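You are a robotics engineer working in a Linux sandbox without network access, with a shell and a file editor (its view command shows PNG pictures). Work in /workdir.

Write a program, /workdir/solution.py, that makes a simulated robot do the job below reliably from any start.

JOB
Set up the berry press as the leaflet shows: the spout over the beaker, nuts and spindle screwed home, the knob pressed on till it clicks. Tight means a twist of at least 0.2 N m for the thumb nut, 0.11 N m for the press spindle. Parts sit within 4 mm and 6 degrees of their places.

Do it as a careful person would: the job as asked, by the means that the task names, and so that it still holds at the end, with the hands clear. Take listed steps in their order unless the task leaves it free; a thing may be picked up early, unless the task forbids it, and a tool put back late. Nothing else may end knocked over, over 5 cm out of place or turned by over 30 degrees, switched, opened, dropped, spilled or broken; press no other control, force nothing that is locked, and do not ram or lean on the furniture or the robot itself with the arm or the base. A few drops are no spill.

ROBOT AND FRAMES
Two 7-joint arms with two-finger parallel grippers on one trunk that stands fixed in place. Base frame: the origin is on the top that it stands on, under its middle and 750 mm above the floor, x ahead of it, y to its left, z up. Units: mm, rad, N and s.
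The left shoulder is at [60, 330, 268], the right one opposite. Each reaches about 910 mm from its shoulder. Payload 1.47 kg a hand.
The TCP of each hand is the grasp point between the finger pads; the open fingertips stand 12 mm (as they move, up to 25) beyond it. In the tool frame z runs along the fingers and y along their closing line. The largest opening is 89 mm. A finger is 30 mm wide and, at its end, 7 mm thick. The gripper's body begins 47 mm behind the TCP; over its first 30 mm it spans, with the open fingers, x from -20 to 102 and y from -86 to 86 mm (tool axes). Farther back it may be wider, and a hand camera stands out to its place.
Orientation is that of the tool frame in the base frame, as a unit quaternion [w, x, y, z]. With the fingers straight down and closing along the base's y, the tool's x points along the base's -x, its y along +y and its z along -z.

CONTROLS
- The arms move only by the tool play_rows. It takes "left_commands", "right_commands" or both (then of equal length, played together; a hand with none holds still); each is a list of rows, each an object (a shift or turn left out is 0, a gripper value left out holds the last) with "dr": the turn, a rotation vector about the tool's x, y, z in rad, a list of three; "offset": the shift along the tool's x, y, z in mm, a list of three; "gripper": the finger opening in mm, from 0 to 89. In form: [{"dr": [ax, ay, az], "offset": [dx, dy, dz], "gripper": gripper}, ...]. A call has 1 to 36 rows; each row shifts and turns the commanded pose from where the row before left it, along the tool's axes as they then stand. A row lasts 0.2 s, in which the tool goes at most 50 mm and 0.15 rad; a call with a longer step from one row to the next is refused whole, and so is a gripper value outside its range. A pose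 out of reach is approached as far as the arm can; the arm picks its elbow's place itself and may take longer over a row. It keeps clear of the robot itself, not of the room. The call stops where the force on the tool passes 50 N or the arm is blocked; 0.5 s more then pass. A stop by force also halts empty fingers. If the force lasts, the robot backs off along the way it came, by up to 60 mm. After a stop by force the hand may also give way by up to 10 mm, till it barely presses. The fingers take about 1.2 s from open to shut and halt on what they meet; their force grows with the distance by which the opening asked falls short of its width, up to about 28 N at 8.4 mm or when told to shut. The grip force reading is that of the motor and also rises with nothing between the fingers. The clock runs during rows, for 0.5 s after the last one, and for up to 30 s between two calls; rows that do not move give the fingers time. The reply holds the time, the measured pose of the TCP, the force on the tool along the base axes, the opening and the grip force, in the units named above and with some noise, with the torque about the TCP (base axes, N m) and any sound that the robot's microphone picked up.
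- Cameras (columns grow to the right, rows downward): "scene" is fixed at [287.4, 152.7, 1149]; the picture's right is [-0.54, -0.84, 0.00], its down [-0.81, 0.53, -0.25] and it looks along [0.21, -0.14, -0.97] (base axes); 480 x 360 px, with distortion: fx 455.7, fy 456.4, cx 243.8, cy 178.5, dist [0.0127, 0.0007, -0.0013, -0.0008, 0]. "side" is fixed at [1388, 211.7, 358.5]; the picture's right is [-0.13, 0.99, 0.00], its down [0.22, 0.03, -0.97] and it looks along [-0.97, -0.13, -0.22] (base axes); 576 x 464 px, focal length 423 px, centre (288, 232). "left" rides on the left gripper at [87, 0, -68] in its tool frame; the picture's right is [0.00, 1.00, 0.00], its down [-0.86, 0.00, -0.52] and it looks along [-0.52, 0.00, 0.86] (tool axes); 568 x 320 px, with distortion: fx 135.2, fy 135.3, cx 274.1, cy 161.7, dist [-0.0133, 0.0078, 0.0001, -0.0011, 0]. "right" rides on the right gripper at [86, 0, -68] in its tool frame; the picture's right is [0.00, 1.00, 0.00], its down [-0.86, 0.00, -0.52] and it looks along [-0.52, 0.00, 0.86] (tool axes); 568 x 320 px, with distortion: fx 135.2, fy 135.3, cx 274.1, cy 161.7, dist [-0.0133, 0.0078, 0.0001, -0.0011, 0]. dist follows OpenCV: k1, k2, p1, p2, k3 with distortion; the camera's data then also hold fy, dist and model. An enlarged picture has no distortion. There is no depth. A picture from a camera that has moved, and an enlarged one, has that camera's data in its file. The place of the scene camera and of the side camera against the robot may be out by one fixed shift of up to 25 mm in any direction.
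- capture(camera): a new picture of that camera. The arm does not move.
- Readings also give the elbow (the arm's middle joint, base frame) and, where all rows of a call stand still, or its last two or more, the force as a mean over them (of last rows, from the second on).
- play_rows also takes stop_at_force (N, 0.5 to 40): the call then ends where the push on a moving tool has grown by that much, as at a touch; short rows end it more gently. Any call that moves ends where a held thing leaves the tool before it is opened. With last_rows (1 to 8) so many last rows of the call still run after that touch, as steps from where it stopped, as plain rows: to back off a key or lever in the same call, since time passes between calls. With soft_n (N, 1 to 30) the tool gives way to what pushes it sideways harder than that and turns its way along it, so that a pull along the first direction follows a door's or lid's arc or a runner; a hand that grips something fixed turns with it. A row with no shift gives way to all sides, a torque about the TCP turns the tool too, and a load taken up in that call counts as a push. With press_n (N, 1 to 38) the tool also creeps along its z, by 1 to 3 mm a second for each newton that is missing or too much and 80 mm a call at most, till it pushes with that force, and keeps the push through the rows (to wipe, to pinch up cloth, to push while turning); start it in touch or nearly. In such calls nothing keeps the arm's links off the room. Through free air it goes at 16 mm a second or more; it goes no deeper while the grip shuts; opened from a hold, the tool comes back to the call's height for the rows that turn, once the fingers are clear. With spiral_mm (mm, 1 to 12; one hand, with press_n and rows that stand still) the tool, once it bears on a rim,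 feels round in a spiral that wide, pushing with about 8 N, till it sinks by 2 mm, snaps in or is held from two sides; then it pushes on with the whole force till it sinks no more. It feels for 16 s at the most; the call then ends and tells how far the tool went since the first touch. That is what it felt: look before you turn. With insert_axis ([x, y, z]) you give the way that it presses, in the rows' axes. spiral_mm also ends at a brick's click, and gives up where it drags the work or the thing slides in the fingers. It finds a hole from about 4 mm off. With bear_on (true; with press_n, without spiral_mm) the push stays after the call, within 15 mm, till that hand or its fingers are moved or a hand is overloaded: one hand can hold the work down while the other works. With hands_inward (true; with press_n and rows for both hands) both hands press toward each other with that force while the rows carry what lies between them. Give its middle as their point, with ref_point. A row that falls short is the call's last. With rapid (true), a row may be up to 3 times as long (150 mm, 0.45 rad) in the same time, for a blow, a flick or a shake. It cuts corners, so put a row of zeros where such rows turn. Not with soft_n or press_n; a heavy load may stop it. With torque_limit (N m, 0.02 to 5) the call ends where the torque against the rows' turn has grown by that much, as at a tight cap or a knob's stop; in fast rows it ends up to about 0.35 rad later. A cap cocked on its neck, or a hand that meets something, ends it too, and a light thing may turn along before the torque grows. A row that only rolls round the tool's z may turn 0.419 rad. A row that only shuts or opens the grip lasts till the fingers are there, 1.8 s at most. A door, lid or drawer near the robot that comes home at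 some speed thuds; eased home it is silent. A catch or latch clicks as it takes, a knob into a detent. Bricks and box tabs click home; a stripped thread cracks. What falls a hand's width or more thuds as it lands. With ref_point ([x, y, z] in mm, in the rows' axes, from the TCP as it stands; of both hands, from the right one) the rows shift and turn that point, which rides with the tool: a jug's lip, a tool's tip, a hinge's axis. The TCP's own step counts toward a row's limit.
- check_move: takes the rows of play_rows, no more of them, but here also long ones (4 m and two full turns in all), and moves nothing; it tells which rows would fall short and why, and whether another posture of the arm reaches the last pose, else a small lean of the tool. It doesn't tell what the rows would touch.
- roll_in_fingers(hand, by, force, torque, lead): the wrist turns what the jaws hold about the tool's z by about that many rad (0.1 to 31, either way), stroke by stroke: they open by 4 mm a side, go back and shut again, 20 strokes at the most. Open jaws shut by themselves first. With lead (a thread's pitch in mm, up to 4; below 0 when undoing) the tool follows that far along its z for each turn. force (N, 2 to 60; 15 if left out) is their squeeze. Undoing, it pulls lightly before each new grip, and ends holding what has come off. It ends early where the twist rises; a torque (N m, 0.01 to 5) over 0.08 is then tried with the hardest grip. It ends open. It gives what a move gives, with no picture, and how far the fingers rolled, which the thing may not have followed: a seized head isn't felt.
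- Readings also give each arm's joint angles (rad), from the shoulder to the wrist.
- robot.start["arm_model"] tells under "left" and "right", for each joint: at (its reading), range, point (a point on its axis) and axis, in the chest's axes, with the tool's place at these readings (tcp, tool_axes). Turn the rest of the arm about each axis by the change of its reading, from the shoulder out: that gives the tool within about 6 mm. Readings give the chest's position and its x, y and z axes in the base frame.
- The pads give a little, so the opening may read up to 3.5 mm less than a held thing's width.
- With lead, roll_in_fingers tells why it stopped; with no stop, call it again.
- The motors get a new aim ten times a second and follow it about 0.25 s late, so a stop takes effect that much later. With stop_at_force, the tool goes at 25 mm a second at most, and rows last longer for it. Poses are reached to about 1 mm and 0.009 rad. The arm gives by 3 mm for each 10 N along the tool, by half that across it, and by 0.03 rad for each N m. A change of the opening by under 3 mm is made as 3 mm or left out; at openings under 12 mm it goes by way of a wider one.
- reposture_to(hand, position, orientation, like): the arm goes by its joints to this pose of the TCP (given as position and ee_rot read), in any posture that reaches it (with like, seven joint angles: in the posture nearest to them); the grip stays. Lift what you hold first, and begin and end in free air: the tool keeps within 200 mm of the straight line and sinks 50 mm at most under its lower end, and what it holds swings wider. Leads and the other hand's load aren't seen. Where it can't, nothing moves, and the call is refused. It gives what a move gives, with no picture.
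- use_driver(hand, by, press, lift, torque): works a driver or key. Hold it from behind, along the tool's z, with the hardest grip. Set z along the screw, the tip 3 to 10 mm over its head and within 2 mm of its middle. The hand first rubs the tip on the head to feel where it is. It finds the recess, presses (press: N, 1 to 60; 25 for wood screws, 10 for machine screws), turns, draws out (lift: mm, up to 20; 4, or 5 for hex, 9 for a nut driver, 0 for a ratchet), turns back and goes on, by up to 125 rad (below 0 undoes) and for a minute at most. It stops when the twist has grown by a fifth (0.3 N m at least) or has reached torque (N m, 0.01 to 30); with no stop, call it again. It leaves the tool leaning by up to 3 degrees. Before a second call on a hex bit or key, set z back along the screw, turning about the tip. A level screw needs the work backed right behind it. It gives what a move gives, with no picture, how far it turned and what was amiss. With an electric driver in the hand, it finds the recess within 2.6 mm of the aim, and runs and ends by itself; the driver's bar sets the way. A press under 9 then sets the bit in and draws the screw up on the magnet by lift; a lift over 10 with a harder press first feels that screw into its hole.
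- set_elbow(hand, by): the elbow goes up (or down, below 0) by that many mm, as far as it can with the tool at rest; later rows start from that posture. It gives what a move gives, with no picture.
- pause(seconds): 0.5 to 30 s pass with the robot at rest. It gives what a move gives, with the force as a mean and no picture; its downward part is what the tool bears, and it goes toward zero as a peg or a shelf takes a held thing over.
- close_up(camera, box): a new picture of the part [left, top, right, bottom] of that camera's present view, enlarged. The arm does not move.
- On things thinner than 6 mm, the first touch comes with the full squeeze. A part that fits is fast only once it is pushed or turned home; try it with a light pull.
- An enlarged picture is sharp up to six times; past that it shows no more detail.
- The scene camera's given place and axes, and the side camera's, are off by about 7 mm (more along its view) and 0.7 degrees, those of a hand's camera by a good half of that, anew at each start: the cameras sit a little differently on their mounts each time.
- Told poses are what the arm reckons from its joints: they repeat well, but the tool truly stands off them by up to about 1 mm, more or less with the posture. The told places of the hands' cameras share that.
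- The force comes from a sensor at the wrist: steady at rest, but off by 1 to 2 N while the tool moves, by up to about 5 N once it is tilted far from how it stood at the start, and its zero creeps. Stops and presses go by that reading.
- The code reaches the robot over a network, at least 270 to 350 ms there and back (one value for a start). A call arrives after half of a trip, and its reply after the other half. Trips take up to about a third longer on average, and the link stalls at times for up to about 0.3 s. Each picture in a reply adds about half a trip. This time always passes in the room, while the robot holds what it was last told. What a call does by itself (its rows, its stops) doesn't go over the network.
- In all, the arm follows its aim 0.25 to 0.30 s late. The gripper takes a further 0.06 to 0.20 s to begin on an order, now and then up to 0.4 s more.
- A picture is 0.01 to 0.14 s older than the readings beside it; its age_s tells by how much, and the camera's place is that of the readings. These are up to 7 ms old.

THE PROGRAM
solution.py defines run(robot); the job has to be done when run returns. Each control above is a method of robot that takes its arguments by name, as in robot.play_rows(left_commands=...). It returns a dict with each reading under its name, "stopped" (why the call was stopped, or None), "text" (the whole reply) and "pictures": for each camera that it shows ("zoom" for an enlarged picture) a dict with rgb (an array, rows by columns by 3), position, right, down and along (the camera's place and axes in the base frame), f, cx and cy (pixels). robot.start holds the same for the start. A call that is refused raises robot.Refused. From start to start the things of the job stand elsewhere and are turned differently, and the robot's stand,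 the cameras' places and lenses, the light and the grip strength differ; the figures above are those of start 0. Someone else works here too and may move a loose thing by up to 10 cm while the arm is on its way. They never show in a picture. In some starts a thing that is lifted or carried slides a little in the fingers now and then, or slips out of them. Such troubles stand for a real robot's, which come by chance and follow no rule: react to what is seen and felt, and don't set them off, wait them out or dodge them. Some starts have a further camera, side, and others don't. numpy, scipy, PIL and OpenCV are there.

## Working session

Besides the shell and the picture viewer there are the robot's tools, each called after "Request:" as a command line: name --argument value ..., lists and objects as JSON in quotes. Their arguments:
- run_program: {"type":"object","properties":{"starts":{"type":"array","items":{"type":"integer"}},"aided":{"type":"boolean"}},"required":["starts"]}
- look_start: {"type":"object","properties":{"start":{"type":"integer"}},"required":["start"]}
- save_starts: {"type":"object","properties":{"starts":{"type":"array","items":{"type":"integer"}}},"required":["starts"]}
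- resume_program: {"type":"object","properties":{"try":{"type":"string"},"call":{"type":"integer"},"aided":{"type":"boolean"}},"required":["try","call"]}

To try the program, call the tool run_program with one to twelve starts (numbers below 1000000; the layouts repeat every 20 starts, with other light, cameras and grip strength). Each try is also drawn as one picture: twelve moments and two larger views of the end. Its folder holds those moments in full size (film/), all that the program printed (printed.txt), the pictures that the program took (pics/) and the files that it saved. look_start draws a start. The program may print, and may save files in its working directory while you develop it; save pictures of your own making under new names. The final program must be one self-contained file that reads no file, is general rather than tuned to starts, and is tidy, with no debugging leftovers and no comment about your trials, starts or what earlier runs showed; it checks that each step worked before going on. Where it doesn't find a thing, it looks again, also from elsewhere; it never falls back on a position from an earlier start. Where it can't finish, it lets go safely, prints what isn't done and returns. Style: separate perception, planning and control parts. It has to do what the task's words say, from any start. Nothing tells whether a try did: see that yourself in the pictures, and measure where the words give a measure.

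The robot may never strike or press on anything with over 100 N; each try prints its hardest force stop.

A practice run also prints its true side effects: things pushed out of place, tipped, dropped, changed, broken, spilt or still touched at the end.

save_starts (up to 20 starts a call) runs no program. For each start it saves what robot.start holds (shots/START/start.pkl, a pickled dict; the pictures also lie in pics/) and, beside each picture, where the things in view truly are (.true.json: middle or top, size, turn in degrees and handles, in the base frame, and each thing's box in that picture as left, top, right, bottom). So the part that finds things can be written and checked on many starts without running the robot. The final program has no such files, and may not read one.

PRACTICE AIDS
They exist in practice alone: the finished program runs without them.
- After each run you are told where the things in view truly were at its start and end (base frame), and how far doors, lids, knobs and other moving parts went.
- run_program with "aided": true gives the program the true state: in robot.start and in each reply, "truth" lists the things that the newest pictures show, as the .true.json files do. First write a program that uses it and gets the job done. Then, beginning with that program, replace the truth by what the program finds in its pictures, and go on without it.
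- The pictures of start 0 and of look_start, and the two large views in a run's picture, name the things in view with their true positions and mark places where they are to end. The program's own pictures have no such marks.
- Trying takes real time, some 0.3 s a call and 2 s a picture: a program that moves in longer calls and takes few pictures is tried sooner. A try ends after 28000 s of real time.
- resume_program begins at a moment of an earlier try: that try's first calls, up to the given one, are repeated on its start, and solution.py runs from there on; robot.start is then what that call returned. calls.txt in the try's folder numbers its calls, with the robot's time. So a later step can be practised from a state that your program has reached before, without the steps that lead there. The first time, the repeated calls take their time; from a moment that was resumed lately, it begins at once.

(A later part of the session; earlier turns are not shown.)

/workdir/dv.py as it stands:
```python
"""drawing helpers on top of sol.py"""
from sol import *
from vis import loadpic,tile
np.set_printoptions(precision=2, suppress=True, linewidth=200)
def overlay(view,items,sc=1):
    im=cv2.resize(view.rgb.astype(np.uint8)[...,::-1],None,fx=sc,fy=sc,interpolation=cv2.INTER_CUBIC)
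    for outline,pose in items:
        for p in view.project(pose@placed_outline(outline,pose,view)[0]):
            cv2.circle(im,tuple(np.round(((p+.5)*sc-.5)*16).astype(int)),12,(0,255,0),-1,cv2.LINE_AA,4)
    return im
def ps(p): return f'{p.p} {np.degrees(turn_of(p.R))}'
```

```bash
cd /workdir && cat src/17_things.py src/20_fit.py
```

```text
# ======================================================================================
# Geometry: the hand, the parts and where they belong
# ======================================================================================

PAD_HALF_WIDTH = 15.0


def finger_reach(opening):
    """How far the fingertips stand beyond the TCP; they swing on 55 mm links."""
    return np.sqrt(55 ** 2 - (opening / 2 - 9) ** 2) - 30


def hand_solids(opening):
    """What hides things from the hand's own camera, in the tool frame."""
    tip, inner = finger_reach(opening) + 1, opening / 2 - 0.5
    solids = [Solid.box((-38, 38), (-52, 52), (-150, -46))]
    for side in (-1, 1):
        solids += [Solid.box((-16, 16), (side * inner, side * (inner + 8.5)), (tip - 43, tip)),
                   Solid.box((-10, 10), (side * inner, side * (inner + 16)), (tip - 43, tip - 9)),
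                   Solid.box((-19, 19), (side * inner, side * (inner + 22)), (-50, tip - 34)),
                   Solid.box((-14, 14), (0, side * (inner + 50)), (-70, tip - 50))]
    return solids


def hand_spheres(opening):
    """The room that the hand takes, in the tool frame."""
    tip, inner = finger_reach(opening), opening / 2
    spheres = [(92, 0, -87, 26), (60, 0, -115, 20), (-49, 0, -105, 25), (0, 0, -130, 42), (0, 0, -180, 46)]
    for side in (-1, 1):
        spheres += [(x, side * (inner + 3.5), tip - back, 3.5) for x in (-11.5, 0, 11.5) for back in (3.5, 14, 26, 38)]
        spheres += [(0, side * (inner + 7), tip - back, 8) for back in (16, 28)]
        spheres += [(0, side * (inner + 10), tip - 42, 15), (0, side * (inner / 2 + 36), -45, 17),
                    (0, side * (inner / 2 + 44), -62, 18), (0, side * 22, -80, 34)]
    return np.array(spheres, float)


@dataclass
class Grip:
    """A way to hold a part: the tool's pose and the pads' contact in the part's frame."""
    pose: Pose
    contact: np.ndarray
    width: float
    opening: float
    cost: float


def grip_from_above(contact, floor, width, opening, azimuth=0.0, lean=0.0, cost=0.0):
    """floor is the height that the lowest corner of a finger goes down to."""
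    R = looking_down(azimuth, np.radians(lean))
    tip_height = floor + PAD_HALF_WIDTH * abs(np.sin(np.radians(lean)))
    tip = contact + R[:, 2] * (tip_height - contact[2]) / R[2, 2]
    return Grip(Pose(tip - R[:, 2] * finger_reach(width), R), contact, width, opening, cost)


def grips_across(contact, floor, width, cost=0.0):
    """Grips from outside: straight or leaning, with a roomy or a tight opening."""
    return [grip_from_above(contact, floor, width, width + room, 0, lean, cost + abs(lean) / 12 + (room < 10))
            for lean in (0, 15, -15, 30, -30) for room in (15, 8)]


def grips_on_wall(radius, height, floor, angles):
    return [grip_from_above(radius * heading(a) + Z * height, floor, 5, 18, a + side * np.pi / 2)
            for a in angles for side in (-1, 1)]


def grips_on_lying(rest, contact, width, leans, azimuths=(0.0, np.pi), cost=0.0):
    """Grips on a part that lies on its side, given in its own frame."""
    grips = [grip_from_above(rest @ contact, 1.5, width, width + room, azimuth, lean,
                             cost + abs(lean - leans[0]) / 12 + (room < 10))
             for azimuth in azimuths for lean in leans for room in (12, 7)]
    return [replace(grip, pose=rest.inverse() @ grip.pose, contact=contact) for grip in grips]


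@dataclass(eq=False)
class Kind:
    """What is known of a thing.  Its frame stands at its foot, with z along its axis.

    symmetry tells in how many turns about z it looks the same, 0 for a round thing.
    rests are the ways it can lie, each a pose over an upright frame on the mat, with the
    height of the edges that it then shows best from above.
    """
    name: str
    outline: Callable
    solids: list
    symmetry: int = 1
    grips: list = field(default_factory=list)
    rests: list = field(default_factory=list)

    @property
    def turns(self):
        return all_round(self.symmetry or 24)


UPRIGHT = Pose()
LYING = Pose((-38.3, 0, 5.97), turn(Y * np.radians(84.5)))

STAND = Kind("stand", stand_outline, [
    Solid.box((-112, 112), (-127, 77), (MAT_TOP, BOARD_TOP)), Solid.cylinder(40, (BOARD_TOP, 62)),
    Solid.cylinder(67, (62, DISH_FLOOR)), Solid.cylinder(67, (DISH_FLOOR, DISH_RIM), bore=63),
    *[Solid.cylinder(radius, (BOARD_TOP, top), x) for x in (-POST_OFFSET, POST_OFFSET)
      for radius, top in ((14, 36.5), (POST_RADIUS, POST_SHOULDER), (4, STUD_TOP))]])
BLOCK = Kind("block", block_outline, [Solid.box((-20, 20), (-20, 20), (0, BLOCK_HEIGHT))], 4)
BEAKER = Kind("beaker", beaker_outline, [Solid.cylinder(23, (0, 40), bore=20)], 0,
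              grips_across(Z * 30, 16, 45), [(UPRIGHT, 40)])
PAN = Kind("pan", pan_outline,
           [Solid.cylinder(62, (0, 24), bore=59), Solid.cylinder(62, (0, 3)), Solid.box((-5, 5), (-92, -62), (3, 13))],
           1, grips_on_wall(59.6, 17, 10, np.radians(np.arange(-60, 241, 15))), [(UPRIGHT, 24)])
BASKET = Kind("basket", basket_outline, [Solid.cylinder(45, (0, 60), bore=42), Solid.cylinder(45, (0, 42))], 0,
              grips_on_wall(42.1, 52, 45.5, [0]), [(UPRIGHT, 60)])
PLATE = Kind("plate", plate_outline, [Solid.cylinder(40.5, (0, 5)), Solid.cylinder(11, (5, 35.7))], 0,
             grips_across(Z * 26, 14, 21.6), [(UPRIGHT, 5)])
BEAM = Kind("beam", beam_outline,
            [Solid.box((-101, 101), (-13, 13), (0, BEAM_THICKNESS)), Solid.cylinder(20, (0, BEAM_THICKNESS))], 2,
            grips_across(Z * 7, 1.5, 39.3) + grips_across(vec(-50, 0, 7), 1.5, 25.6, 3)
            + grips_across(vec(50, 0, 7), 1.5, 25.6, 3), [(UPRIGHT, BEAM_THICKNESS)])
NUT = Kind("thumb nut", nut_outline, [Solid.cylinder(14, (0, 16))], 0, grips_across(Z * 10.5, 3, 26.8), [(UPRIGHT, 16)])
SPINDLE = Kind("spindle", spindle_outline,
               [Solid.cylinder(6, (0, SPINDLE_LENGTH)), Solid.cylinder(HEX_CORNER, (THREAD_LENGTH, HEX_TOP))], 6,
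               grips_on_lying(LYING, Z * 58, 24.9, (0, 15, -15, 30, -30))
               + grips_on_lying(LYING, Z * 68, 24.9, (0, 15, -15), cost=2)
               + grips_on_lying(LYING, Z * 29, 11.8, (0, 15, -15), cost=1), [(LYING, 11)])
KNOB = Kind("knob", knob_outline, [Solid.cylinder(26, (0, 26))], 6, grips_across(Z * 19, 10, 51.9), [(UPRIGHT, 26)])
SPINDLE_SIDE_GRIPS = grips_on_lying(LYING, Z * 58, 24.9, (-18, -10, -25), [0.0])
SPINDLE_TOP_GRIPS = [grip_from_above(Z * 58, 48, 21.6, 40, np.pi / 2)]

MAT = Solid.box((-MAT_HALF_LENGTH - 100, MAT_HALF_LENGTH + 100), (MAT_FRONT - 100, MAT_BACK + 100), (-20, MAT_TOP))
BEHIND_THE_MAT = [Solid(Pose((10, 222, 132), turn(X * -0.53)), (240, 3, 154)),  # the leaflet
                  Solid.box((250, 600), (150, 500), (0, 200))]


@dataclass(eq=False)
class Thing:
    """A thing in the room; pose is None while its place isn't known."""
    kind: Kind
    pose: Pose = None

    @property
    def solids(self):
        return [] if self.pose is None else [solid.at(self.pose) for solid in self.kind.solids]


@dataclass(eq=False)
class Seat:
    """Where a part is to be set down, in the frame of the thing that takes it.

    entry is the height above that place at which the two may first touch.  grips are those
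    that may bring the part there, and turns are its turns about its z that will do.
    """
    base: Thing
    place: Pose
    entry: float
    grips: list
    turns: np.ndarray = field(default_factory=lambda: all_round(24))

    @property
    def pose(self):
        return self.base.pose @ self.place

    def nearest(self, pose):
        """The seated pose that is turned most like the given one."""
        spin = (self.pose.inverse() @ pose).yaw
        return self.pose.turned(spin if len(self.turns) > 2 else min(self.turns, key=lambda a: abs(wrap(a - spin))))


class Workplace:
    """All that is known of the things on the table."""

    def __init__(self):
        self.stand, self.block = Thing(STAND), Thing(BLOCK)
        self.parts = [Thing(kind) for kind in (PAN, BASKET, PLATE, BEAM, KNOB, SPINDLE, NUT, NUT, BEAKER)]
        self.robot_solids = []

    def all_of(self, kind):
        return [part for part in self.parts if part.kind is kind]

    def solids(self, *without):
        things = [self.stand, self.block, *self.parts]
        return [solid for thing in things if thing not in without for solid in thing.solids]

    def obstacles(self, *without):
        return self.solids(*without) + self.robot_solids + [solid.at(self.stand.pose) for solid in BEHIND_THE_MAT]
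# ======================================================================================
# Perception: pictures, and the fitting of known outlines to their edges
# ======================================================================================


class View:
    """An enlarged (hence undistorted) picture with its camera.

    mount corrects the told camera pose.  hidden, if given, tells which points are covered
    by the fingers.
    """

    def __init__(self, picture, mount=None, hidden=None):
        u, _, vt = np.linalg.svd(np.array([picture[k] for k in ("right", "down", "along")], float).T)
        self.told = Pose(picture["position"], u @ vt)
        self.camera = self.told @ (mount or Pose())
        self.f = float(picture["f"])
        self.centre = np.array([picture["cx"], picture["cy"]], float)
        self.rgb = np.asarray(picture["rgb"])[..., :3].astype(np.float32)
        self.size = np.array(self.rgb.shape[1::-1])
        self.hidden = hidden
        self.tone = cv2.GaussianBlur(16 * np.sqrt(self.rgb + 4), (0, 0), 0.8)
        self.grain = max(float(np.median(edge_tensor(self.tone)[2])) ** 0.5, 0.3)
        self._fields = {}

    def project(self, points):
        local = (points - self.camera.p) @ self.camera.R
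        return local[..., :2] / np.maximum(local[..., 2:], 1.0) * self.f + self.centre

    def scale(self, point):
        """Pixels per millimetre at a point."""
        return self.f / max((point - self.camera.p) @ self.camera.R[:, 2], 1.0)

    def inside(self, pixels, border=3):
        return ((pixels > border) & (pixels < self.size - 1 - border)).all(-1)

    def shows(self, points):
        seen = self.inside(self.project(points))
        return seen if self.hidden is None else seen & ~self.hidden(points)

    def normals(self, points, tangents):
        along = self.project(points + 0.05 * tangents) - self.project(points)
        along /= np.linalg.norm(along, axis=-1, keepdims=True) + 1e-12
        return np.stack([along[..., 1], -along[..., 0]], -1)

    def field(self, blur):
        blur = round(blur * 2) / 2
        if blur not in self._fields:
            self._fields[blur] = edge_field(cv2.GaussianBlur(self.tone, (0, 0), blur) if blur else self.tone)
        return self._fields[blur]

    def colours(self, points):
        return sample(self.rgb, self.project(points[self.shows(points)])[None])[0]


def sample(image, pixels):
    """Bilinear samples of an image at a two-dimensional array of pixels."""
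    if pixels.size == 0:
        return np.zeros(pixels.shape[:2] + image.shape[2:], np.float32)
    pixels = np.clip(pixels, -10, 10000).astype(np.float32)
    return cv2.remap(image, pixels[..., 0], pixels[..., 1], cv2.INTER_LINEAR, borderMode=cv2.BORDER_REPLICATE)


def edge_tensor(image):
    gx = cv2.Sobel(image, cv2.CV_32F, 1, 0, scale=1 / 8)
    gy = cv2.Sobel(image, cv2.CV_32F, 0, 1, scale=1 / 8)
    return (gx * gx - gy * gy).sum(2), 2 * (gx * gy).sum(2), (gx * gx + gy * gy).sum(2)


def edge_field(image, valid=None):
    """Edges as doubled-angle vectors, whose length levels off at 1 on clear edges."""
    c, s, energy = edge_tensor(image)
    floor = 9 * float(np.median(energy if valid is None else energy[valid])) + 0.2
    return np.dstack([c, s]) / (energy + floor)[..., None]


def doubled(normals):
    return np.stack([normals[..., 0] ** 2 - normals[..., 1] ** 2, 2 * normals[..., 0] * normals[..., 1]], -1)


def placed_outline(outline, pose, view):
    """The points and tangents of an outline that a view shows, in the part's own frame."""
    points, tangents = outline(pose.inverse() @ view.camera.p)
    seen = view.shows(pose @ points)
    return points[seen], tangents[seen]


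def search(view, outline, pose, axes, spans, step, turns=((0, 0, 0),)):
    """The best match among a grid of shifts along the given axes and a list of turns."""
    ticks = [np.arange(-round(span / step), round(span / step) + 1) * step for span in spans]
    shifts = np.stack(np.meshgrid(*ticks), -1).reshape(-1, len(spans)) @ np.array(axes, float)
    edges = view.field(min(max(0.55 * step * view.scale(pose.p) - 0.5, 0), 5))
    best_score, best = -1.0, pose
    for spin in turns:
        turned = pose @ Pose(R=turn(spin))
        points, tangents = outline(turned.inverse() @ view.camera.p)
        points, tangents = turned @ points, tangents @ turned.R.T
        if view.hidden is not None:
            seen = ~view.hidden(points)
            points, tangents = points[seen], tangents[seen]
        if len(points) < 10:
            continue
        thin = max(len(points) // 150, 1)
        points, tangents = points[::thin], tangents[::thin]
        pixels = view.project(points + shifts[:, None])
        agreement = (sample(edges, pixels) * doubled(view.normals(points, tangents))).sum(-1)
        scores = (agreement * view.inside(pixels)).mean(1)
        if scores.max() > best_score:
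            best_score, best = float(scores.max()), turned.shifted(shifts[scores.argmax()])
    return best


@dataclass
class Matches:
    """Outline points, each with the edge pixel found for it along its normal."""
    view: View
    points: np.ndarray
    pixels: np.ndarray
    normals: np.ndarray
    weights: np.ndarray

    def misses(self, pose):
        return ((self.view.project(pose @ self.points) - self.pixels) * self.normals).sum(1)


def match(view, outline, pose, window):
    points, tangents = placed_outline(outline, pose, view)
    pixels = view.project(pose @ points)
    normals = view.normals(pose @ points, tangents @ pose.R.T)
    if len(points) == 0:
        return Matches(view, points, pixels, normals, np.zeros(0))
    offsets = np.arange(-window - 1, window + 1.1, 0.5)
    across = pixels[:, None] + offsets[:, None] * normals[:, None]
    along = np.stack([-normals[:, 1], normals[:, 0]], -1)[:, None]
    profile = sum(sample(view.tone, across + k * along) for k in (-3, -1.5, 0, 1.5, 3)) / 5
    slope = np.linalg.norm(profile[:, 2:] - profile[:, :-2], axis=2)
    before, here, after = slope[:, :-2], slope[:, 1:-1], slope[:, 2:]
    offsets = offsets[2:-2]
    merit = ((here > before) & (here >= after)) * np.sqrt(here) * np.exp(-(offsets / window) ** 2)
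    pick = np.arange(len(points)), merit.argmax(1)
    a, b, c = before[pick], here[pick], after[pick]
    found = merit.max(1) > 0
    offset = np.where(found, offsets[pick[1]] + 0.25 * (a - c) / np.minimum(a - 2 * b + c, -1e-6), 0)
    weights = found * b ** 2 / (b ** 2 + (2.5 * view.grain) ** 2)
    return Matches(view, points, pixels + offset[:, None] * normals, normals, weights)


def solve(matches, pose, prior, freedom, tolerance, mount=None, mount_freedom=np.zeros(6)):
    """Robust least squares for a part's pose and, if wanted, for the camera's mount.

    freedom holds the expected size of the three shifts and three turns from prior, in the
    part's own axes; 0 holds one fixed.
    """
    spread = np.r_[freedom, mount_freedom]
    for _ in range(6):
        rows, misses, weights = [], [], []
        for m in matches:
            if mount is not None:
                m.view.camera = m.view.told @ mount
            camera = m.view.camera
            local = camera.inverse() @ (pose @ m.points)
            depth = np.maximum(local[:, 2:], 1.0)
            pull = m.view.f / depth * np.c_[m.normals, -(m.normals * local[:, :2] / depth).sum(1)]
            on_part = pull @ camera.R.T @ pose.R
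            rows.append(np.c_[on_part, np.cross(m.points, on_part), -pull, -np.cross(local, pull)])
            misses.append(m.misses(pose))
            weights.append(m.weights)
        J, r = np.vstack(rows) * spread, np.concatenate(misses)
        w = np.concatenate(weights) / (1 + (r / tolerance) ** 2) ** 2
        offs = [prior.inverse() @ pose, mount or Pose()]
        strayed = np.concatenate([np.r_[o.p, turn_of(o.R)] for o in offs])
        strayed = np.divide(strayed, spread, out=np.zeros(12), where=spread > 0)
        step = -np.linalg.solve(J.T @ (J * w[:, None]) + np.eye(12), J.T @ (w * r) + strayed) * spread
        pose = pose.nudged(step[:6])
        if mount is not None:
            mount = mount.nudged(step[6:])
    for m in matches:
        if mount is not None:
            m.view.camera = m.view.told @ mount
    return pose, mount


def support(views, outline, pose):
    """The share of an outline's visible points that lie on an edge of their own direction."""
    votes = []
    for view in views:
        points, tangents = placed_outline(outline, pose, view)
        if len(points):
            normals = view.normals(pose @ points, tangents @ pose.R.T)
            edges = sample(view.field(0.5), view.project(pose @ points)[None])[0]
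            votes.append((edges * doubled(normals)).sum(1))
    votes = np.concatenate(votes) if votes else np.zeros(0)
    return float(votes.mean()) if len(votes) >= 25 else 0.0


def refine(views, outline, pose, freedom, windows=(6, 4, 3, 2, 2)):
    """Settles an outline on the nearest edges; gives the pose and its support."""
    prior = pose
    for window in windows:
        matches = [match(view, outline, pose, window) for view in views]
        pose, _ = solve(matches, pose, prior, freedom, window / 3)
    return pose, support(views, outline, pose)
```

```bash
cd /workdir && cat src/30_plan.py build.py tp.py
```

```text
# ======================================================================================
# Planning: which grip, and in which posture
# ======================================================================================

TRAVEL_HEIGHT = 330.0
STRAIGHT_RISE = 90.0
LAST_LOOK = 40.0
WRIST_LIMIT = 2.95
EASY = 5.0


class Arm:
    """The kinematics of one arm, and the room that its links take."""

    def __init__(self, model, chest):
        self.given = np.array(model["at"], float)
        self.limits = np.array(model["range"], float)
        self.points = chest @ model["point"]
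        self.axes = np.array([unit(chest.R @ axis) for axis in np.array(model["axis"], float)])
        self.tool = chest @ Pose(model["tcp"], np.array(model["tool_axes"], float).T)
        self.shoulder = self.points[0]
        self.sense = np.sign(self.axes[0][2])
        self.span = np.linalg.norm(self.points[3] - self.shoulder) + np.linalg.norm(self.points[5] - self.points[3])

    def forward(self, joints):
        """The tool's pose, and a point and the axis of each joint."""
        moved, points, axes = Pose(), [], []
        for point, axis, angle in zip(self.points, self.axes, joints - self.given):
            points.append(moved @ point)
            axes.append(moved.R @ axis)
            R = turn(axis * angle)
            moved = moved @ Pose(point - R @ point, R)
        return moved @ self.tool, np.array(points), np.array(axes)

    def posture(self, pose):
        """The joint angles with the elbow up that reach a pose with some room to spare, or None."""
        wrist = pose.p - 270 * pose.R[:, 2]
        if np.linalg.norm(wrist - self.shoulder) > self.span + 80:
            return None
        out = bearing(wrist - self.shoulder)
        roll = wrap(out - bearing(np.cross(Z, pose.R[:, 1])))
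        joints = np.array([self.sense * out, 0.3, 0, 1.3, 0, 1.4, self.sense * roll])
        for _ in range(30):
            tool, points, axes = self.forward(joints)
            error = np.r_[(pose.p - tool.p) / 300, turn_of(pose.R @ tool.R.T), -0.3 * joints[2]]
            if np.abs(error).max() < 5e-4:
                joints[6] = wrap(joints[6])
                stretch = np.linalg.norm(points[5] - self.shoulder)
                return joints if abs(joints[6]) < WRIST_LIMIT and stretch < self.span - 6 and joints[3] > 0.4 else None
            J = np.vstack([np.cross(axes, tool.p - points).T / 300, axes.T, 0.3 * np.eye(7)[2]])
            step = J.T @ np.linalg.solve(J @ J.T + 1e-4 * np.eye(7), error)
            joints = joints + step * min(1, 0.5 / np.abs(step).max())
            joints[:6] = np.clip(joints[:6], self.limits[:6, 0] + 0.1, self.limits[:6, 1] - 0.1)
        return None

    def spheres(self, joints):
        """The upper arm bulges to its right near the shoulder; the elbow and the wrist bulge to the left."""
        _, points, axes = self.forward(joints)
        along = unit(points[2] - points[1])
        centres = [points[1] + s * along - side * axes[1] for s, side in ((0, 95), (55, 95), (105, 95), (105, 40))]
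        centres += [points[1] + s * along for s in (160, 225, 290)]
        centres += [points[3] + share * (points[5] - points[3]) for share in np.linspace(0, 1, 6)]
        centres += [points[3] + 60 * axes[3], points[5] + 60 * axes[5], points[6]]
        return np.c_[centres, np.full(len(centres), 50.0)]


@dataclass
class Visit:
    """A pose near the table, with the pose at travel height from which the arm goes down to it."""
    pose: Pose
    hover: Pose
    joints: np.ndarray
    cost: float


@dataclass
class Transfer:
    seat: Seat
    grip: Grip
    pick: Visit
    place: Visit
    cost: float


class Planner:
    def __init__(self, arm, workplace):
        self.arm, self.workplace = arm, workplace

    def hover(self, pose):
        """A pose at travel height over the given one, drawn in toward the shoulder as far as need be."""
        inward = heading(bearing(self.arm.shoulder - pose.p))
        for pull in range(0, 200, 25):
            hover = pose.at_height(max(TRAVEL_HEIGHT, pose.p[2])).shifted(pull * inward)
            joints = self.arm.posture(hover)
            if joints is not None:
                return hover, joints
        return None, None

    def crowding(self, pose, opening, obstacles):
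        """The cost of the hand's nearness to things on its way straight down to a pose."""
        hand = spheres_at(pose, hand_spheres(opening))
        if MAT.at(self.workplace.stand.pose).gap(hand) < 0.5:
            return np.inf
        swept = np.vstack([hand + [0, 0, rise, 0] for rise in (0, 15, 35, 60, STRAIGHT_RISE, 140)])
        gaps = np.array([solid.gap(swept) for solid in obstacles])
        return 4 * np.exp(-gaps / 7).sum() if gaps.min() > 1 else np.inf

    def visit(self, pose, cost, obstacles):
        """Adds the cost of the arm's posture; None where the arm can't go there."""
        postures = [self.arm.posture(pose.shifted(Z * rise)) for rise in (0, STRAIGHT_RISE)]
        if any(joints is None for joints in postures):
            return None
        hover, joints = self.hover(pose)
        if hover is None or abs(joints[6] - postures[0][6]) > 1.5:
            return None
        links = np.vstack([self.arm.spheres(q) for q in (*postures, joints)])
        gaps = np.array([solid.gap(links) for solid in obstacles])
        if gaps.min() < -15:
            return None
        stretch = np.exp((0.7 - min(q[3] for q in postures)) / 0.12)
        return Visit(pose, hover, joints, cost + np.exp(-gaps / 8).sum() + stretch + 0.08 * postures[0][6] ** 2)

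    def best_visit(self, poses, opening, obstacles, extra=lambda pose: 0.0):
        costs = [self.crowding(pose, opening, obstacles) for pose in poses]
        ranked = [(cost + extra(pose), pose) for cost, pose in zip(costs, poses) if cost < np.inf]
        best = None
        for cost, pose in sorted(ranked, key=lambda entry: entry[0]):
            if best is not None and cost >= best.cost:
                break
            visit = self.visit(pose, cost, obstacles)
            if visit is not None and (best is None or visit.cost < best.cost):
                best = visit
        return best

    def best_pick(self, part, start, grip):
        solids = self.workplace.solids(part)

        def blindness(pose):
            eye = pose @ vec(87, 0, -68) + Z * LAST_LOOK
            points = start @ part.kind.outline(start.inverse() @ eye)[0][::4]
            return 4 * hidden_by(solids, eye, points).mean()

        poses = [start.turned(angle) @ grip.pose for angle in part.kind.turns]
        poses = [pose for pose in poses if pose.R[2, 2] < -0.75 and abs(pose.R[2, 1]) < 0.3]
        return self.best_visit(poses, grip.opening, self.workplace.obstacles(part), blindness)

    def best_place(self, part, seat, grip):
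        poses = [seat.pose.turned(angle) @ grip.pose for angle in seat.turns]
        return self.best_visit(poses, grip.opening, self.workplace.obstacles(part))

    def transfer(self, part, start, seat):
        """The cheapest way to take a part from a pose to a seat, or None."""
        best = None
        for grip in sorted(seat.grips, key=lambda grip: grip.cost):
            if best is not None and grip.cost + 0.5 * best.place.cost >= best.cost:
                break
            pick = self.best_pick(part, start, grip)
            place = pick and self.best_place(part, seat, grip)
            if place and (best is None or grip.cost + pick.cost + place.cost < best.cost):
                best = Transfer(seat, grip, pick, place, grip.cost + pick.cost + place.cost)
        return best

    def free_spots(self, part):
        """Spots on the mat, in the stand's frame: the roomiest first."""
        spots = np.array([vec(x, y, MAT_TOP) for x in (250, -250, 310, -310, 200, -200) for y in (-70, -20, -130)])
        room = np.min([solid.distance(self.workplace.stand.pose @ spots) for solid in self.workplace.obstacles(part)], 0)
        return [spots[k] for k in np.argsort(-np.minimum(room, 115), kind="stable") if room[k] > 105]

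    def stopover(self, part, seat):
        """A transfer to a free spot on the mat from which the part goes on to its seat with ease, or None."""
        stand, rest = self.workplace.stand, part.kind.rests[0][0]
        for spot in self.free_spots(part)[:3]:
            outward = bearing(stand.pose @ spot - self.arm.shoulder) - stand.pose.yaw
            for yaw in outward + np.array([0, 1, -1, 2, -2]):
                stop = Seat(stand, Pose.upright(spot, yaw) @ rest, 0, part.kind.grips, [0.0])
                onward = self.transfer(part, stop.pose, seat)
                there = onward and onward.cost < EASY and self.transfer(part, part.pose, stop)
                if there:
                    return there
        return None

    def next_transfer(self, part, seat):
        """Straight to the seat, unless a stopover on the mat is much easier."""
        direct = self.transfer(part, part.pose, seat)
        if direct is not None and direct.pick.cost < EASY:
            return direct
        detour = self.stopover(part, seat)
        return detour if direct is None or (detour and detour.pick.cost + 3 < direct.pick.cost) else direct

    def lookout(self, point, azimuth=None, height=TRAVEL_HEIGHT):
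        """A pose and a posture from which the hand's camera sees a point from above."""
        outward = bearing(point - self.arm.shoulder)
        if azimuth is None or abs(wrap(azimuth - outward)) > 2.6:
            azimuth = outward
        return self.hover(Pose(point - 30 * heading(azimuth), looking_down(azimuth)).at_height(height))
import glob,sys
def build(extra=(),out='solution.py'):
    src='\n\n'.join(open(f).read().strip('\n')+'\n' for f in sorted(glob.glob('/workdir/src/*.py'))+list(extra))
    open('/workdir/'+out,'w').write(src)
if __name__=='__main__':
    build(out='sol.py')
    if len(sys.argv)>1: build([a for a in sys.argv[1:] if a!='final'])
from dv import *
import pickle,json,time,sys
NAMES={'juice beaker':BEAKER,'juice pan':PAN,'currant basket':BASKET,'pressing plate':PLATE,'cross beam':BEAM,'thumb nut':NUT,'press spindle':SPINDLE,'star knob':KNOB}
def true_pose(t):
    k=NAMES[t['name']]; c=np.array(t['centre'])*[1,1,0]+Z*12; y=np.radians(t['yaw'])
    if k is SPINDLE: return Pose.upright(c,y-np.pi/2)@LYING
    if k is PAN: return Pose.upright(c-15*heading(y-np.pi/2),y)
    return Pose.upright(c,y)
def layout(i):
    T={}
    for c in ('scene','left','right','side'):
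        for k in json.load(open(f'shots/{i%20}/pics/000_{c}.true.json'))['things']:
            if k['name'] in NAMES: T[(k['name'],tuple(k['centre']))]=k
    W=Workplace(); W.stand.pose=Pose.upright(vec(396.3,70.7,0)+(vec(35,35,0) if i%20==8 else 0),np.pi/4); W.block.pose=W.stand.pose@Pose(BLOCK_PLACE)
    for t in T.values():
        [p for p in W.all_of(NAMES[t['name']]) if p.pose is None][0].pose=true_pose(t)
    return W
def setup(i):
    s=pickle.load(open(f'shots/{i}/start.pkl','rb')); W=layout(i)
    chest=Pose(s['chest position'],np.array(s['chest axes']).T)
    A=Arm(s['arm_model']['left'],chest); B=Arm(s['arm_model']['right'],chest)
    q=B.posture(Pose((330,-560,420),looking_down(-.7)))
    W.robot_solids=[Solid.cylinder(r,(z-r,z+r),x,y) for x,y,z,r in B.spheres(q)[:5]]+[Solid.cylinder(63,(0,320),60,-330),Solid.cylinder(35,(0,1200),25,0),Solid.cylinder(60,(0,120),25,0)]
    return W,Planner(A,W)
def steps(W):
    g=lambda k,n=0: W.all_of(k)[n]
    return [(g(BEAKER),Seat(W.stand,Pose(RECESS),4.3,BEAKER.grips)),(g(PAN),Seat(W.stand,Pose(Z*72),4,PAN.grips,[0])),(g(BASKET),Seat(g(PAN),Pose(Z*4),6,BASKET.grips)),
      (g(PLATE),Seat(g(BASKET),Pose(Z*42),18,PLATE.grips)),(g(BEAM),Seat(W.stand,Pose(Z*161.6),27.4,BEAM.grips,[0,np.pi])),
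      (g(NUT),Seat(W.stand,Pose((88,0,176)),13,NUT.grips)),(g(NUT,1),Seat(W.stand,Pose((-88,0,176)),13,NUT.grips)),
      (g(SPINDLE),Seat(W.block,Pose(),22,SPINDLE_SIDE_GRIPS)),(g(SPINDLE),Seat(W.stand,Pose(Z*155.5),20,SPINDLE_TOP_GRIPS)),(g(KNOB),Seat(W.stand,Pose(Z*223),10,KNOB.grips))]
if __name__=='__main__':
  for i in map(int,sys.argv[1:]):
    W,P=setup(i); out=[]; t=time.time()
    for n,(part,seat) in enumerate(steps(W)):
      for k in range(2):
        r=P.next_transfer(part,seat)
        if r is None: out.append(f'{part.kind.name[-4:]} NONE'); part.pose=seat.pose; break
        if n==7 or r.seat is not seat or r.cost>5: out.append(f'{part.kind.name[-4:]} {"" if r.seat is seat else "STOP"} {r.grip.contact} w{r.grip.opening:.0f} lean {np.degrees(np.arccos(-r.pick.pose.R[2,2])):.0f} {r.grip.cost:.1f}+{r.pick.cost:.1f}+{r.place.cost:.1f}')
        part.pose=r.place.pose@r.grip.pose.inverse()
        if r.seat is seat: break
    print(i,' | '.join(out),'%.1fs'%(time.time()-t),flush=True)
```

```bash
cd /workdir && cat lab.py t1.py dv.py vis.py mont.py; cat solution.py
```

```text
"""Development helpers (not part of the final program)."""
import numpy as np, time
from scipy.spatial.transform import Rotation as Rot
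np.set_printoptions(precision=2, suppress=True, linewidth=200)
def q2R(q): return Rot.from_quat([q[1],q[2],q[3],q[0]]).as_matrix()
def R2q(R):
    x,y,z,w=Rot.from_matrix(R).as_quat(); return [float(w),float(x),float(y),float(z)]
def Rz(a): return Rot.from_rotvec([0,0,a]).as_matrix()
def Ry(a): return Rot.from_rotvec([0,a,0]).as_matrix()
def Rx(a): return Rot.from_rotvec([a,0,0]).as_matrix()
def down(cam_az, lean=0):
    """tool down, camera side (tool x) towards azimuth cam_az (deg)"""
    return Rz(np.radians(cam_az))@np.diag([1.,-1,-1])@Ry(np.radians(lean))
class Lab:
    def __init__(s,robot):
        s.r=robot; s.last=dict(robot.start)
    def upd(s,r):
        s.last.update(r); return r
    def pose(s,h): return np.array(s.last[h+'_position'],float), q2R(s.last[h+'_ee_rot'])
    def rows(s,h,p1,R1,step=45,ang=0.14,grip=None,frm=None):
        p0,R0=frm or s.pose(h); p1=np.array(p1,float)
        if R1 is None: R1=R0
        w=Rot.from_matrix(R0.T@R1).as_rotvec()
        n=max(1,int(np.ceil(max(np.linalg.norm(p1-p0)/step,np.linalg.norm(w)/ang))))
        out=[];R=R0
        for i in range(n):
            row={'dr':(w/n).tolist(),'offset':(R.T@(p1-p0)/n).tolist()}
            if grip is not None: row['gripper']=grip
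            out.append(row); R=R@Rot.from_rotvec(w/n).as_matrix()
        return out
    def play(s,h,rows,**kw):
        for i in range(0,len(rows),36):
            t=time.time()
            r=s.upd(s.r.play_rows(**{h+'_commands':rows[i:i+36]},**kw))
            s.dt=time.time()-t
            if r['stopped']: print('STOPPED',r['stopped']); break
        return r
    def move(s,h,p,R=None,step=45,ang=.14,grip=None,**kw):
        if R is None: R=s.pose(h)[1]
        r=s.play(h,s.rows(h,p,R,step,ang,grip),**kw)
        p1,R1=s.pose(h)
        print(h,'at',p1,'err',p1-np.array(p),'rot',Rot.from_matrix(R1@R.T).as_rotvec()*1000,'q',s.last[h+'_joint angles'],'F',s.last[h+'_ft_force'],'t',s.last['time_s'],'real %.1f'%s.dt)
        return r
    def grip(s,h,w):
        r=s.play(h,[{'gripper':w}]); print('grip',w,'->',s.last[h+'_gripper_width'],s.last[h+'_finger_force']); return r
    def cam(s,h):
        p,R=s.pose(h)
        if h in('left','right'):
            c=p+R@np.array([86.5,0,-68]); A=R@np.array([[0,1,0],[-.856,0,-.517],[-.517,0,.856]]).T
            return c,A,135.2,274.1,161.7,568,320
    def zoom(s,cam,P,rad):
        if cam in('left','right'): c,A,f,cx,cy,W,H=s.cam(cam)
        else:
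            d=s.r.start['pictures'][cam] if cam in s.r.start.get('pictures',{}) else s.fixed[cam]
            c=d['position'];A=np.array([d['right'],d['down'],d['along']]).T;f,cx,cy=d['f'],d['cx'],d['cy'];H,W=d['rgb'].shape[:2]
        x=A.T@(np.array(P,float)-c); u=cx+f*x[0]/x[2]; v=cy+f*x[1]/x[2]; hh=f*rad/x[2]; hw=hh*W/H
        box=[max(0,u-hw),max(0,v-hh),min(W,u+hw),min(H,v+hh)]
        return s.r.close_up(camera=cam,box=[int(round(b)) for b in box])
class Arm:
    def __init__(s,m,chest):
        s.at=np.array(m['at']);s.rng=np.array(m['range']);s.pt=np.array(m['point'])+chest;s.ax=np.array(m['axis']);s.ax/=np.linalg.norm(s.ax,axis=1)[:,None]
        s.tcp=np.array(m['tcp'])+chest;s.R=np.array(m['tool_axes']).T
    def fk(s,q):
        R=np.eye(3);t=np.zeros(3);P=[];A=[]
        for i in range(7):
            P.append(R@s.pt[i]+t);A.append(R@s.ax[i])
            Ri=Rot.from_rotvec(s.ax[i]*(q[i]-s.at[i])).as_matrix()
            t=R@(s.pt[i]-Ri@s.pt[i])+t;R=R@Ri
        return R@s.tcp+t,R@s.R,np.array(P),np.array(A)
    def ik(s,p,R,q0,n=100):
        q=np.array(q0,float)
        for it in range(n):
            pp,RR,P,A=s.fk(q)
            e=np.r_[(p-pp)/300,Rot.from_matrix(R@RR.T).as_rotvec(),-q[2]*.3]
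            J=np.vstack([np.cross(A,pp-P).T/300,A.T,np.eye(7)[2]*.3])
            if np.abs(e).max()<1e-4: break
            d=J.T@np.linalg.solve(J@J.T+1e-4*np.eye(7),e); d*=min(1,.4/np.abs(d).max())
            q=np.clip(q+d,s.rng[:,0],s.rng[:,1])
        return q,np.linalg.norm(p-pp),np.linalg.norm(e[3:6])
    def canon(s,p,R):
        p=np.array(p,float);sg=s.ax[0][2]
        az=np.arctan2(*(p-s.pt[0])[1::-1]); ca=np.arctan2(R[1,0],R[0,0])
        j7=(az-ca+np.pi)%(2*np.pi)-np.pi
        return s.ik(p,R,[sg*az,0,0,1.2,0,1.2,sg*j7])
def arms(start): return {h:Arm(start['arm_model'][h],np.array([0,0,268.])) for h in('left','right')}
def go(L,A,h,p,R):
    q,e,er=A[h].canon(p,R); print('ik',q,e,er)
    t=time.time()
    r=L.upd(L.r.reposture_to(hand=h,position=list(map(float,p)),orientation=R2q(R),like=q.tolist()))
    print('reposture',r['stopped'],r[h+'_position'],r[h+'_joint angles'],r['time_s'],time.time()-t)
Lab.go=go
Z=np.array([0,0,1.]);U=np.array([1,1,0])/2**.5;VV=np.array([-1,1,0])/2**.5
AX=np.array([396.3,70.7,0])
def tip(w): return 12+np.sqrt(55**2-(w/2-9)**2)-42
def truth(L,name,k=0): return [t for t in L.last['truth'] if t['name']==name][k]
def tr(L,*names):
    for t in L.last['truth']:
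        if t['name'] in names: print('   TRUE',{k:v for k,v in t.items() if k not in('size','box')})
def show(r,h):
    print('  '+' | '.join(l for l in r['text'].split('\n') if not l.startswith(('chest','right' if h=='left' else 'left')) and 'elbow' not in l and 'angles' not in l))
def fine(L,h,p,R,n=3):
    for i in range(n):
        p0,R0=L.pose(h)
        if np.linalg.norm(p0-p)<.35 and np.linalg.norm(Rot.from_matrix(R0@R.T).as_rotvec())<.004: break
        L.move(h,p,R)
def dirv(az): return np.array([np.cos(np.radians(az)),np.sin(np.radians(az)),0])
Lab.fine=fine
class Lab2(Lab):
    """tracks the commanded pose"""
    def __init__(s,robot):
        super().__init__(robot); s.cmd={h:s.pose(h) for h in('left','right')}
        import pickle; s.fixed=pickle.load(open('/workdir/shots/0/start.pkl','rb'))['pictures']
    def move(s,h,p,R=None,step=45,ang=.14,grip=None,**kw):
        if R is None: R=s.cmd[h][1]
        p=np.array(p,float)
        r=s.play(h,s.rows(h,p,R,step,ang,grip,frm=s.cmd[h]),**kw)
        p1,R1=s.pose(h); s.cmd[h]=(p1,R) if r['stopped'] else (p,R)
        print(h,'at',p1,'err',p1-p,'rot',Rot.from_matrix(R1@R.T).as_rotvec()*1000,'F',s.last[h+'_ft_force'],'w',s.last[h+'_gripper_width'],'t',s.last['time_s'])
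        return r
    def go(s,A,h,p,R):
        go(s,A,h,p,R); s.cmd[h]=(np.array(p,float),R)
    def zoom(s,cam,P,rad):
        r=super().zoom(cam,P,rad)
        if cam in s.cmd:
            p,R=s.pose(cam); z=r['pictures']['zoom']; print('  cam in tool',R.T@(z['position']-p),(R.T@z['right'])*1000,(R.T@z['along'])*1000)
        if 'truth' in r: s.last['truth']=r['truth']
        return r
    def sync(s,h): s.cmd[h]=(s.pose(h)[0],s.cmd[h][1])
def model0():
    import pickle; return arms(pickle.load(open('/workdir/shots/0/start.pkl','rb')))
class Lab3(Lab2):
    def __init__(s,robot):
        super().__init__(robot); s.A=model0(); s.h='left'
    def where(s,name,near=None):
        c=[np.array(t['centre']) for t in s.last['truth'] if t['name']==name]
        if near is not None: c.sort(key=lambda x:np.linalg.norm(x[:2]-np.array(near[:2])))
        return c[0]*[1,1,0]
    def pick(L,P,az,w0,w,name,lean=0):
        h=L.h;P=np.array(P,float);R=down(az,lean)
        L.go(L.A,h,[P[0],P[1],300] if not lean else P-R[:,2]*200,R); L.move(h,P-R[:,2]*60,R,grip=w0)
        L.move(h,P,R,step=15); L.grip(h,w)
        L.move(h,P+Z*6,R,step=2); L.zoom('side',P-Z*20,60); tr(L,name)
        L.move(h,P+Z*40,R,step=8); L.zoom(h,P+Z*25,60); tr(L,name); L.move(h,P+Z*220,R)
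        return L.last[h+'_gripper_width']>2
    def place(L,P,az,w0,name,up=12,lean=0):
        h=L.h;P=np.array(P,float);R=down(az,lean)
        L.go(L.A,h,[P[0],P[1],300],R); L.move(h,P+Z*up,R)
        L.zoom(h,P+Z*-15,75); L.zoom('side',P-Z*20,75); tr(L,name)
        show(L.move(h,P-Z*8,R,step=2,stop_at_force=7),h); L.zoom(h,P+Z*-15,75); tr(L,name)
        L.grip(h,w0); L.move(h,[P[0],P[1],300],R); L.zoom('side',P-Z*20,75); tr(L,name)
from dv import *
import time
def calib(views,guess,close=()):
    ms=[]
    for v in views:
        p=search(v,stand_outline,guess,[X,Y],[20,20],1.5,[Z*a for a in np.radians([-2,0,2])])
        p=search(v,stand_outline,p,[X,Y,Z],[3,3,6],1.)
        p,s=refine([v],stand_outline,p,[5,5,5,.01,.01,.03]); print('  view',ps(p),s)
        ms.append(match(v,stand_outline,p,2))
    F=[20,20,0,0,0,.05];MF=[4,4,4,.007,.007,.007]
    pose,mount=guess,Pose()
    for tol in (50,10,3,1): pose,mount=solve(ms,pose,guess,F,tol,mount,MF)
    for w in (3,2): pose,mount=solve([match(v,stand_outline,pose,w) for v in views],pose,guess,F,w/3,mount,MF)
    print('wide',ps(pose),mount.p,turn_of(mount.R)*1000,support(views,stand_outline,pose))
    views=views+close
    for v in views: v.camera=v.told@mount
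    for w in (5,3,2,2): pose,mount=solve([match(v,stand_outline,pose,w) for v in views],pose,guess,F,w/3,mount,MF)
    print('all ',ps(pose),mount.p,turn_of(mount.R)*1000,support(views,stand_outline,pose))
    return pose,mount
g=Pose.upright([400,63,0],.8)
t=time.time()
calib([View(loadpic('004',n)) for n in (23,29,35,41)],g,[View(loadpic('004',n)) for n in (30,31,36,37,42,43)])
print(time.time()-t)
calib([View(loadpic('005',n)) for n in (5,10,15)],g,[View(loadpic('005',n)) for n in (6,7,11,12,16,17)])
"""drawing helpers on top of sol.py"""
from sol import *
from vis import loadpic,tile
np.set_printoptions(precision=2, suppress=True, linewidth=200)
def overlay(view,items,sc=1):
    im=cv2.resize(view.rgb.astype(np.uint8)[...,::-1],None,fx=sc,fy=sc,interpolation=cv2.INTER_CUBIC)
    for outline,pose in items:
        for p in view.project(pose@placed_outline(outline,pose,view)[0]):
            cv2.circle(im,tuple(np.round(((p+.5)*sc-.5)*16).astype(int)),12,(0,255,0),-1,cv2.LINE_AA,4)
    return im
def ps(p): return f'{p.p} {np.degrees(turn_of(p.R))}'
"""Offline measuring tools."""
import numpy as np, cv2, json, glob
from scipy.spatial.transform import Rotation as Rot
np.set_printoptions(precision=2, suppress=True, linewidth=200)
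Z=np.array([0,0,1.])
def loadpic(run,n):
    d=sorted(glob.glob(f'runs/{run}*'))[0]
    f=glob.glob(f'{d}/pics/{n:03d}_*.png')[0]
    p=json.load(open(f[:-4]+'.json')); p['rgb']=cv2.imread(f)[...,::-1].copy(); return p
class V:
    def __init__(s,p,mount=np.zeros(6)):
        s.p=p; s.o0=np.array(p['position'],float); A=np.array([p['right'],p['down'],p['along']],float).T
        u,_,vt=np.linalg.svd(A); s.A0=u@vt; s.f=p['f'];s.c=np.array([p['cx'],p['cy']]); s.set(mount)
        s.img=cv2.GaussianBlur(np.sqrt(p['rgb'].astype(np.float32)+4)*16,(0,0),0.8)
    def set(s,m):
        s.o=s.o0+s.A0@m[:3]; s.A=s.A0@Rot.from_rotvec(np.array(m[3:6])/1000).as_matrix()
    def proj(s,P):
        x=(P-s.o)@s.A; return x[...,:2]/x[...,2:]*s.f+s.c
    def hit(s,px,z):
        d=s.A@np.r_[(np.array(px)-s.c)/s.f,1]; return s.o+d*(z-s.o[2])/d[2]
def circ(c,r,n=60,a0=0,a1=2*np.pi):
    a=a0+(np.arange(n)+.5)/n*(a1-a0); e=np.c_[np.cos(a),np.sin(a),0*a]
    return np.array(c)+r*e, np.c_[-e[:,1],e[:,0],0*a]
def line(a,b,n=12):
    a=np.array(a,float);b=np.array(b,float); t=(np.arange(n)[:,None]+.5)/n
    return a+t*(b-a), np.tile((b-a)/np.linalg.norm(b-a),(n,1))
def sides(a,b,r,eye,n=12):
    a=np.array(a,float);b=np.array(b,float);ax=(b-a)/np.linalg.norm(b-a); w=eye-a; w-=ax*(w@ax); d=np.linalg.norm(w); w/=d; s=np.cross(ax,w)
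    k=r/d; return cat([line(a+o,b+o,n) for o in (r*(k*w+sg*np.sqrt(1-k*k)*s) for sg in(-1,1))])
def arc(c,r,eye,near=True,n=30,half=1.2):
    a=np.arctan2(eye[1]-c[1],eye[0]-c[0])+(0 if near else np.pi); return circ(c,r,n,a-half,a+half)
def cat(L): return np.vstack([l[0] for l in L]),np.vstack([l[1] for l in L])
def edges(v,P,T,w):
    p=v.proj(P); t=v.proj(P+.05*T)-p; t/=np.linalg.norm(t,axis=1)[:,None]+1e-9; n=np.c_[t[:,1],-t[:,0]]
    s=np.arange(-w-.5,w+.6,.5); acc=0
    for k in(-1.5,0,1.5):
        q=(p[:,None]+s[None,:,None]*n[:,None]+k*t[:,None]).astype(np.float32)
        acc=acc+cv2.remap(v.img,q[...,0],q[...,1],cv2.INTER_LINEAR,borderMode=cv2.BORDER_REPLICATE)/3
    g=np.linalg.norm(acc[:,2:]-acc[:,:-2],axis=2); s=s[1:-1]
    pk=np.zeros_like(g,bool); pk[:,1:-1]=(g[:,1:-1]>=g[:,2:])&(g[:,1:-1]>g[:,:-2])
    sc=pk*np.sqrt(g)*np.exp(-.5*(s/w*1.5)**2); i=np.clip(sc.argmax(1),1,len(s)-2); r=np.arange(len(p))
    a,b,c=g[r,i-1],g[r,i],g[r,i+1]; d=s[i]+.25*(a-c)/np.minimum(a-2*b+c,-1e-6)
    H,W=v.img.shape[:2]; ok=(sc.max(1)>0)&(b>2)&(p[:,0]>3)&(p[:,1]>3)&(p[:,0]<W-4)&(p[:,1]<H-4)
    d=np.where(ok,d,0)
    return p+d[:,None]*n,n,ok*b/(b+4)
def fit(views,model,par,free,ws=(10,6,4,3,2,2),verbose=True):
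    """model(par,view,k)->(P,T); par dict; mount keys m0..m5"""
    par=dict(par)
    def prep(par):
        m=np.array([par.get(f'm{i}',0) for i in range(6)],float)
        for v in views: v.set(m)
    for w in ws:
        prep(par); E=[edges(v,*model(par,v,k),w) for k,v in enumerate(views)]
        wt=np.concatenate([e[2] for e in E])
        def res(par):
            prep(par); return np.concatenate([((v.proj(model(par,v,k)[0])-E[k][0])*E[k][1]).sum(1) for k,v in enumerate(views)])
        r0=res(par); J=np.array([(res({**par,k:par.get(k,0)+.01})-r0)/.01 for k in free]).T; d=np.zeros(len(free))
        for it in range(6):
            r=r0+J@d; W=wt/(1+(r/(w/4))**2)**2
            H=J.T@(J*W[:,None])+np.eye(len(free))*.05; d=-np.linalg.solve(H,J.T@(W*r0))
        for k,x in zip(free,d): par[k]=par.get(k,0)+x
    prep(par)
    if verbose: print({k:round(float(par[k]),2) for k in free},'rms',np.sqrt((W*r*r).sum()/W.sum()),'inl',(np.abs(r[wt>0])<1).mean())
    return par
def draw(views,model,par,out='tmp/a.png',cols=3,sc=1):
    ims=[]
    for k,v in enumerate(views):
        im=cv2.resize(v.p['rgb'][...,::-1],None,fx=sc,fy=sc,interpolation=cv2.INTER_CUBIC)
        for p in v.proj(model(par,v,k)[0]):
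            if np.abs(p).max()<5000: cv2.circle(im,tuple(np.round(((p+.5)*sc-.5)*16).astype(int)),12,(0,255,0),-1,cv2.LINE_AA,4)
        ims.append(im)
    tile(ims,out,cols)
def tile(ims,out='tmp/a.png',cols=3):
    h=max(i.shape[0] for i in ims);w=max(i.shape[1] for i in ims);cols=min(cols,len(ims))
    W=np.zeros((h*((len(ims)+cols-1)//cols),w*cols,3),np.uint8)
    for k,i in enumerate(ims): W[k//cols*h:k//cols*h+i.shape[0],k%cols*w:k%cols*w+i.shape[1]]=i
    cv2.imwrite(out,W)
def tri(obs):
    A=0;b=0
    for v,px in obs:
        d=v.A@np.r_[(np.array(px)-v.c)/v.f,1]; d/=np.linalg.norm(d); M=np.eye(3)-np.outer(d,d); A=A+M; b=b+M@v.o
    return np.linalg.solve(A,b)
import sys,glob
from PIL import Image, ImageDraw
def mont(files,out='tmp/a.png',cols=3,scale=1):
    ims=[Image.open(f).convert('RGB') for f in files]
    ims=[i.resize((int(i.width*scale),int(i.height*scale)),Image.LANCZOS) if scale!=1 else i for i in ims]
    w=max(i.width for i in ims)+2;h=max(i.height for i in ims)+2
    W=Image.new('RGB',(w*min(cols,len(ims)),h*((len(ims)+cols-1)//cols)))
    d=ImageDraw.Draw(W)
    for k,(i,f) in enumerate(zip(ims,files)):
        W.paste(i,((k%cols)*w,(k//cols)*h)); d.text(((k%cols)*w+3,(k//cols)*h+3),f.split('/')[-1],fill=(0,255,0))
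    W.save(out)
if __name__=='__main__':
    run=sys.argv[1]; a=int(sys.argv[2]); b=int(sys.argv[3]); cols=int(sys.argv[4]) if len(sys.argv)>4 else 3
    out=sys.argv[5] if len(sys.argv)>5 else 'tmp/a.png'
    d=sorted(glob.glob(f'runs/{run}*'))[0]
    fs=[f for f in sorted(glob.glob(d+'/pics/*.png')) if a<=int(f.split('/')[-1].split('_')[0])<=b]
    mont(fs,out,cols)
import os,sys,time,pickle
sys.path.insert(0,'/workdir')
from lab import *
def run(robot):
    L=Lab3(robot);A=L.A;h='left'
    def st(tag):
        l=L.last; print(tag,'t',l['time_s'],'p',l['left_position'],'j7',l['left_joint angles'][6],'F',l['left_ft_force'],'T',l['left_ft_torque'],'w',l['left_gripper_width'],l['left_finger_force'],l.get('heard'),'real %.1f'%L.dt)
    def roll(by,step=.4,lead=0,**kw):
        n=int(np.ceil(abs(by)/step)); return L.play(h,[{'dr':[0,0,by/n],'offset':[0,0,lead*by/n/2/np.pi]}]*n,**kw)
    for i in range(2):
        L.zoom(h,[640,100,20],200); c=L.where('thumb nut',[602,98]); 
        if L.pick([c[0],c[1],12+5+tip(28)],-45,50,0,'thumb nut'): break
    S=AX+U*88; R=down(-45); off=5+tip(28)
    L.go(A,h,S+Z*280,R); L.move(h,S+Z*(189+8+off),R)
    r=L.move(h,S+Z*(189-12+off),R,step=1,stop_at_force=4); print(r['text'])
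    for k in range(10):
        by=L.last['left_joint angles'][6]+2.7
        r=roll(by,lead=1.25,torque_limit=.08); st('turned')
        if r['stopped']: break
        L.play(h,[{'gripper':36}]); st('open')
        roll(L.last['left_joint angles'][6]-2.7); st('back')
        L.play(h,[{'gripper':18}]); st('shut')
    L.zoom('side',S+Z*195,40); tr(L,'thumb nut')
    L.play(h,[{'gripper':36}]); st('open'); L.zoom('side',S+Z*195,40); tr(L,'thumb nut')
    roll(L.last['left_joint angles'][6]-2.7); L.play(h,[{'gripper':18}]); st('shut')
    for k in range(30):
        roll(.04 if k<15 else .15); st('step')
        if k%5==4: L.zoom('side',S+Z*195,40); tr(L,'thumb nut')
    L.play(h,[{'gripper':40}]); st('open')
    L.zoom(h,S+Z*185,40)
```

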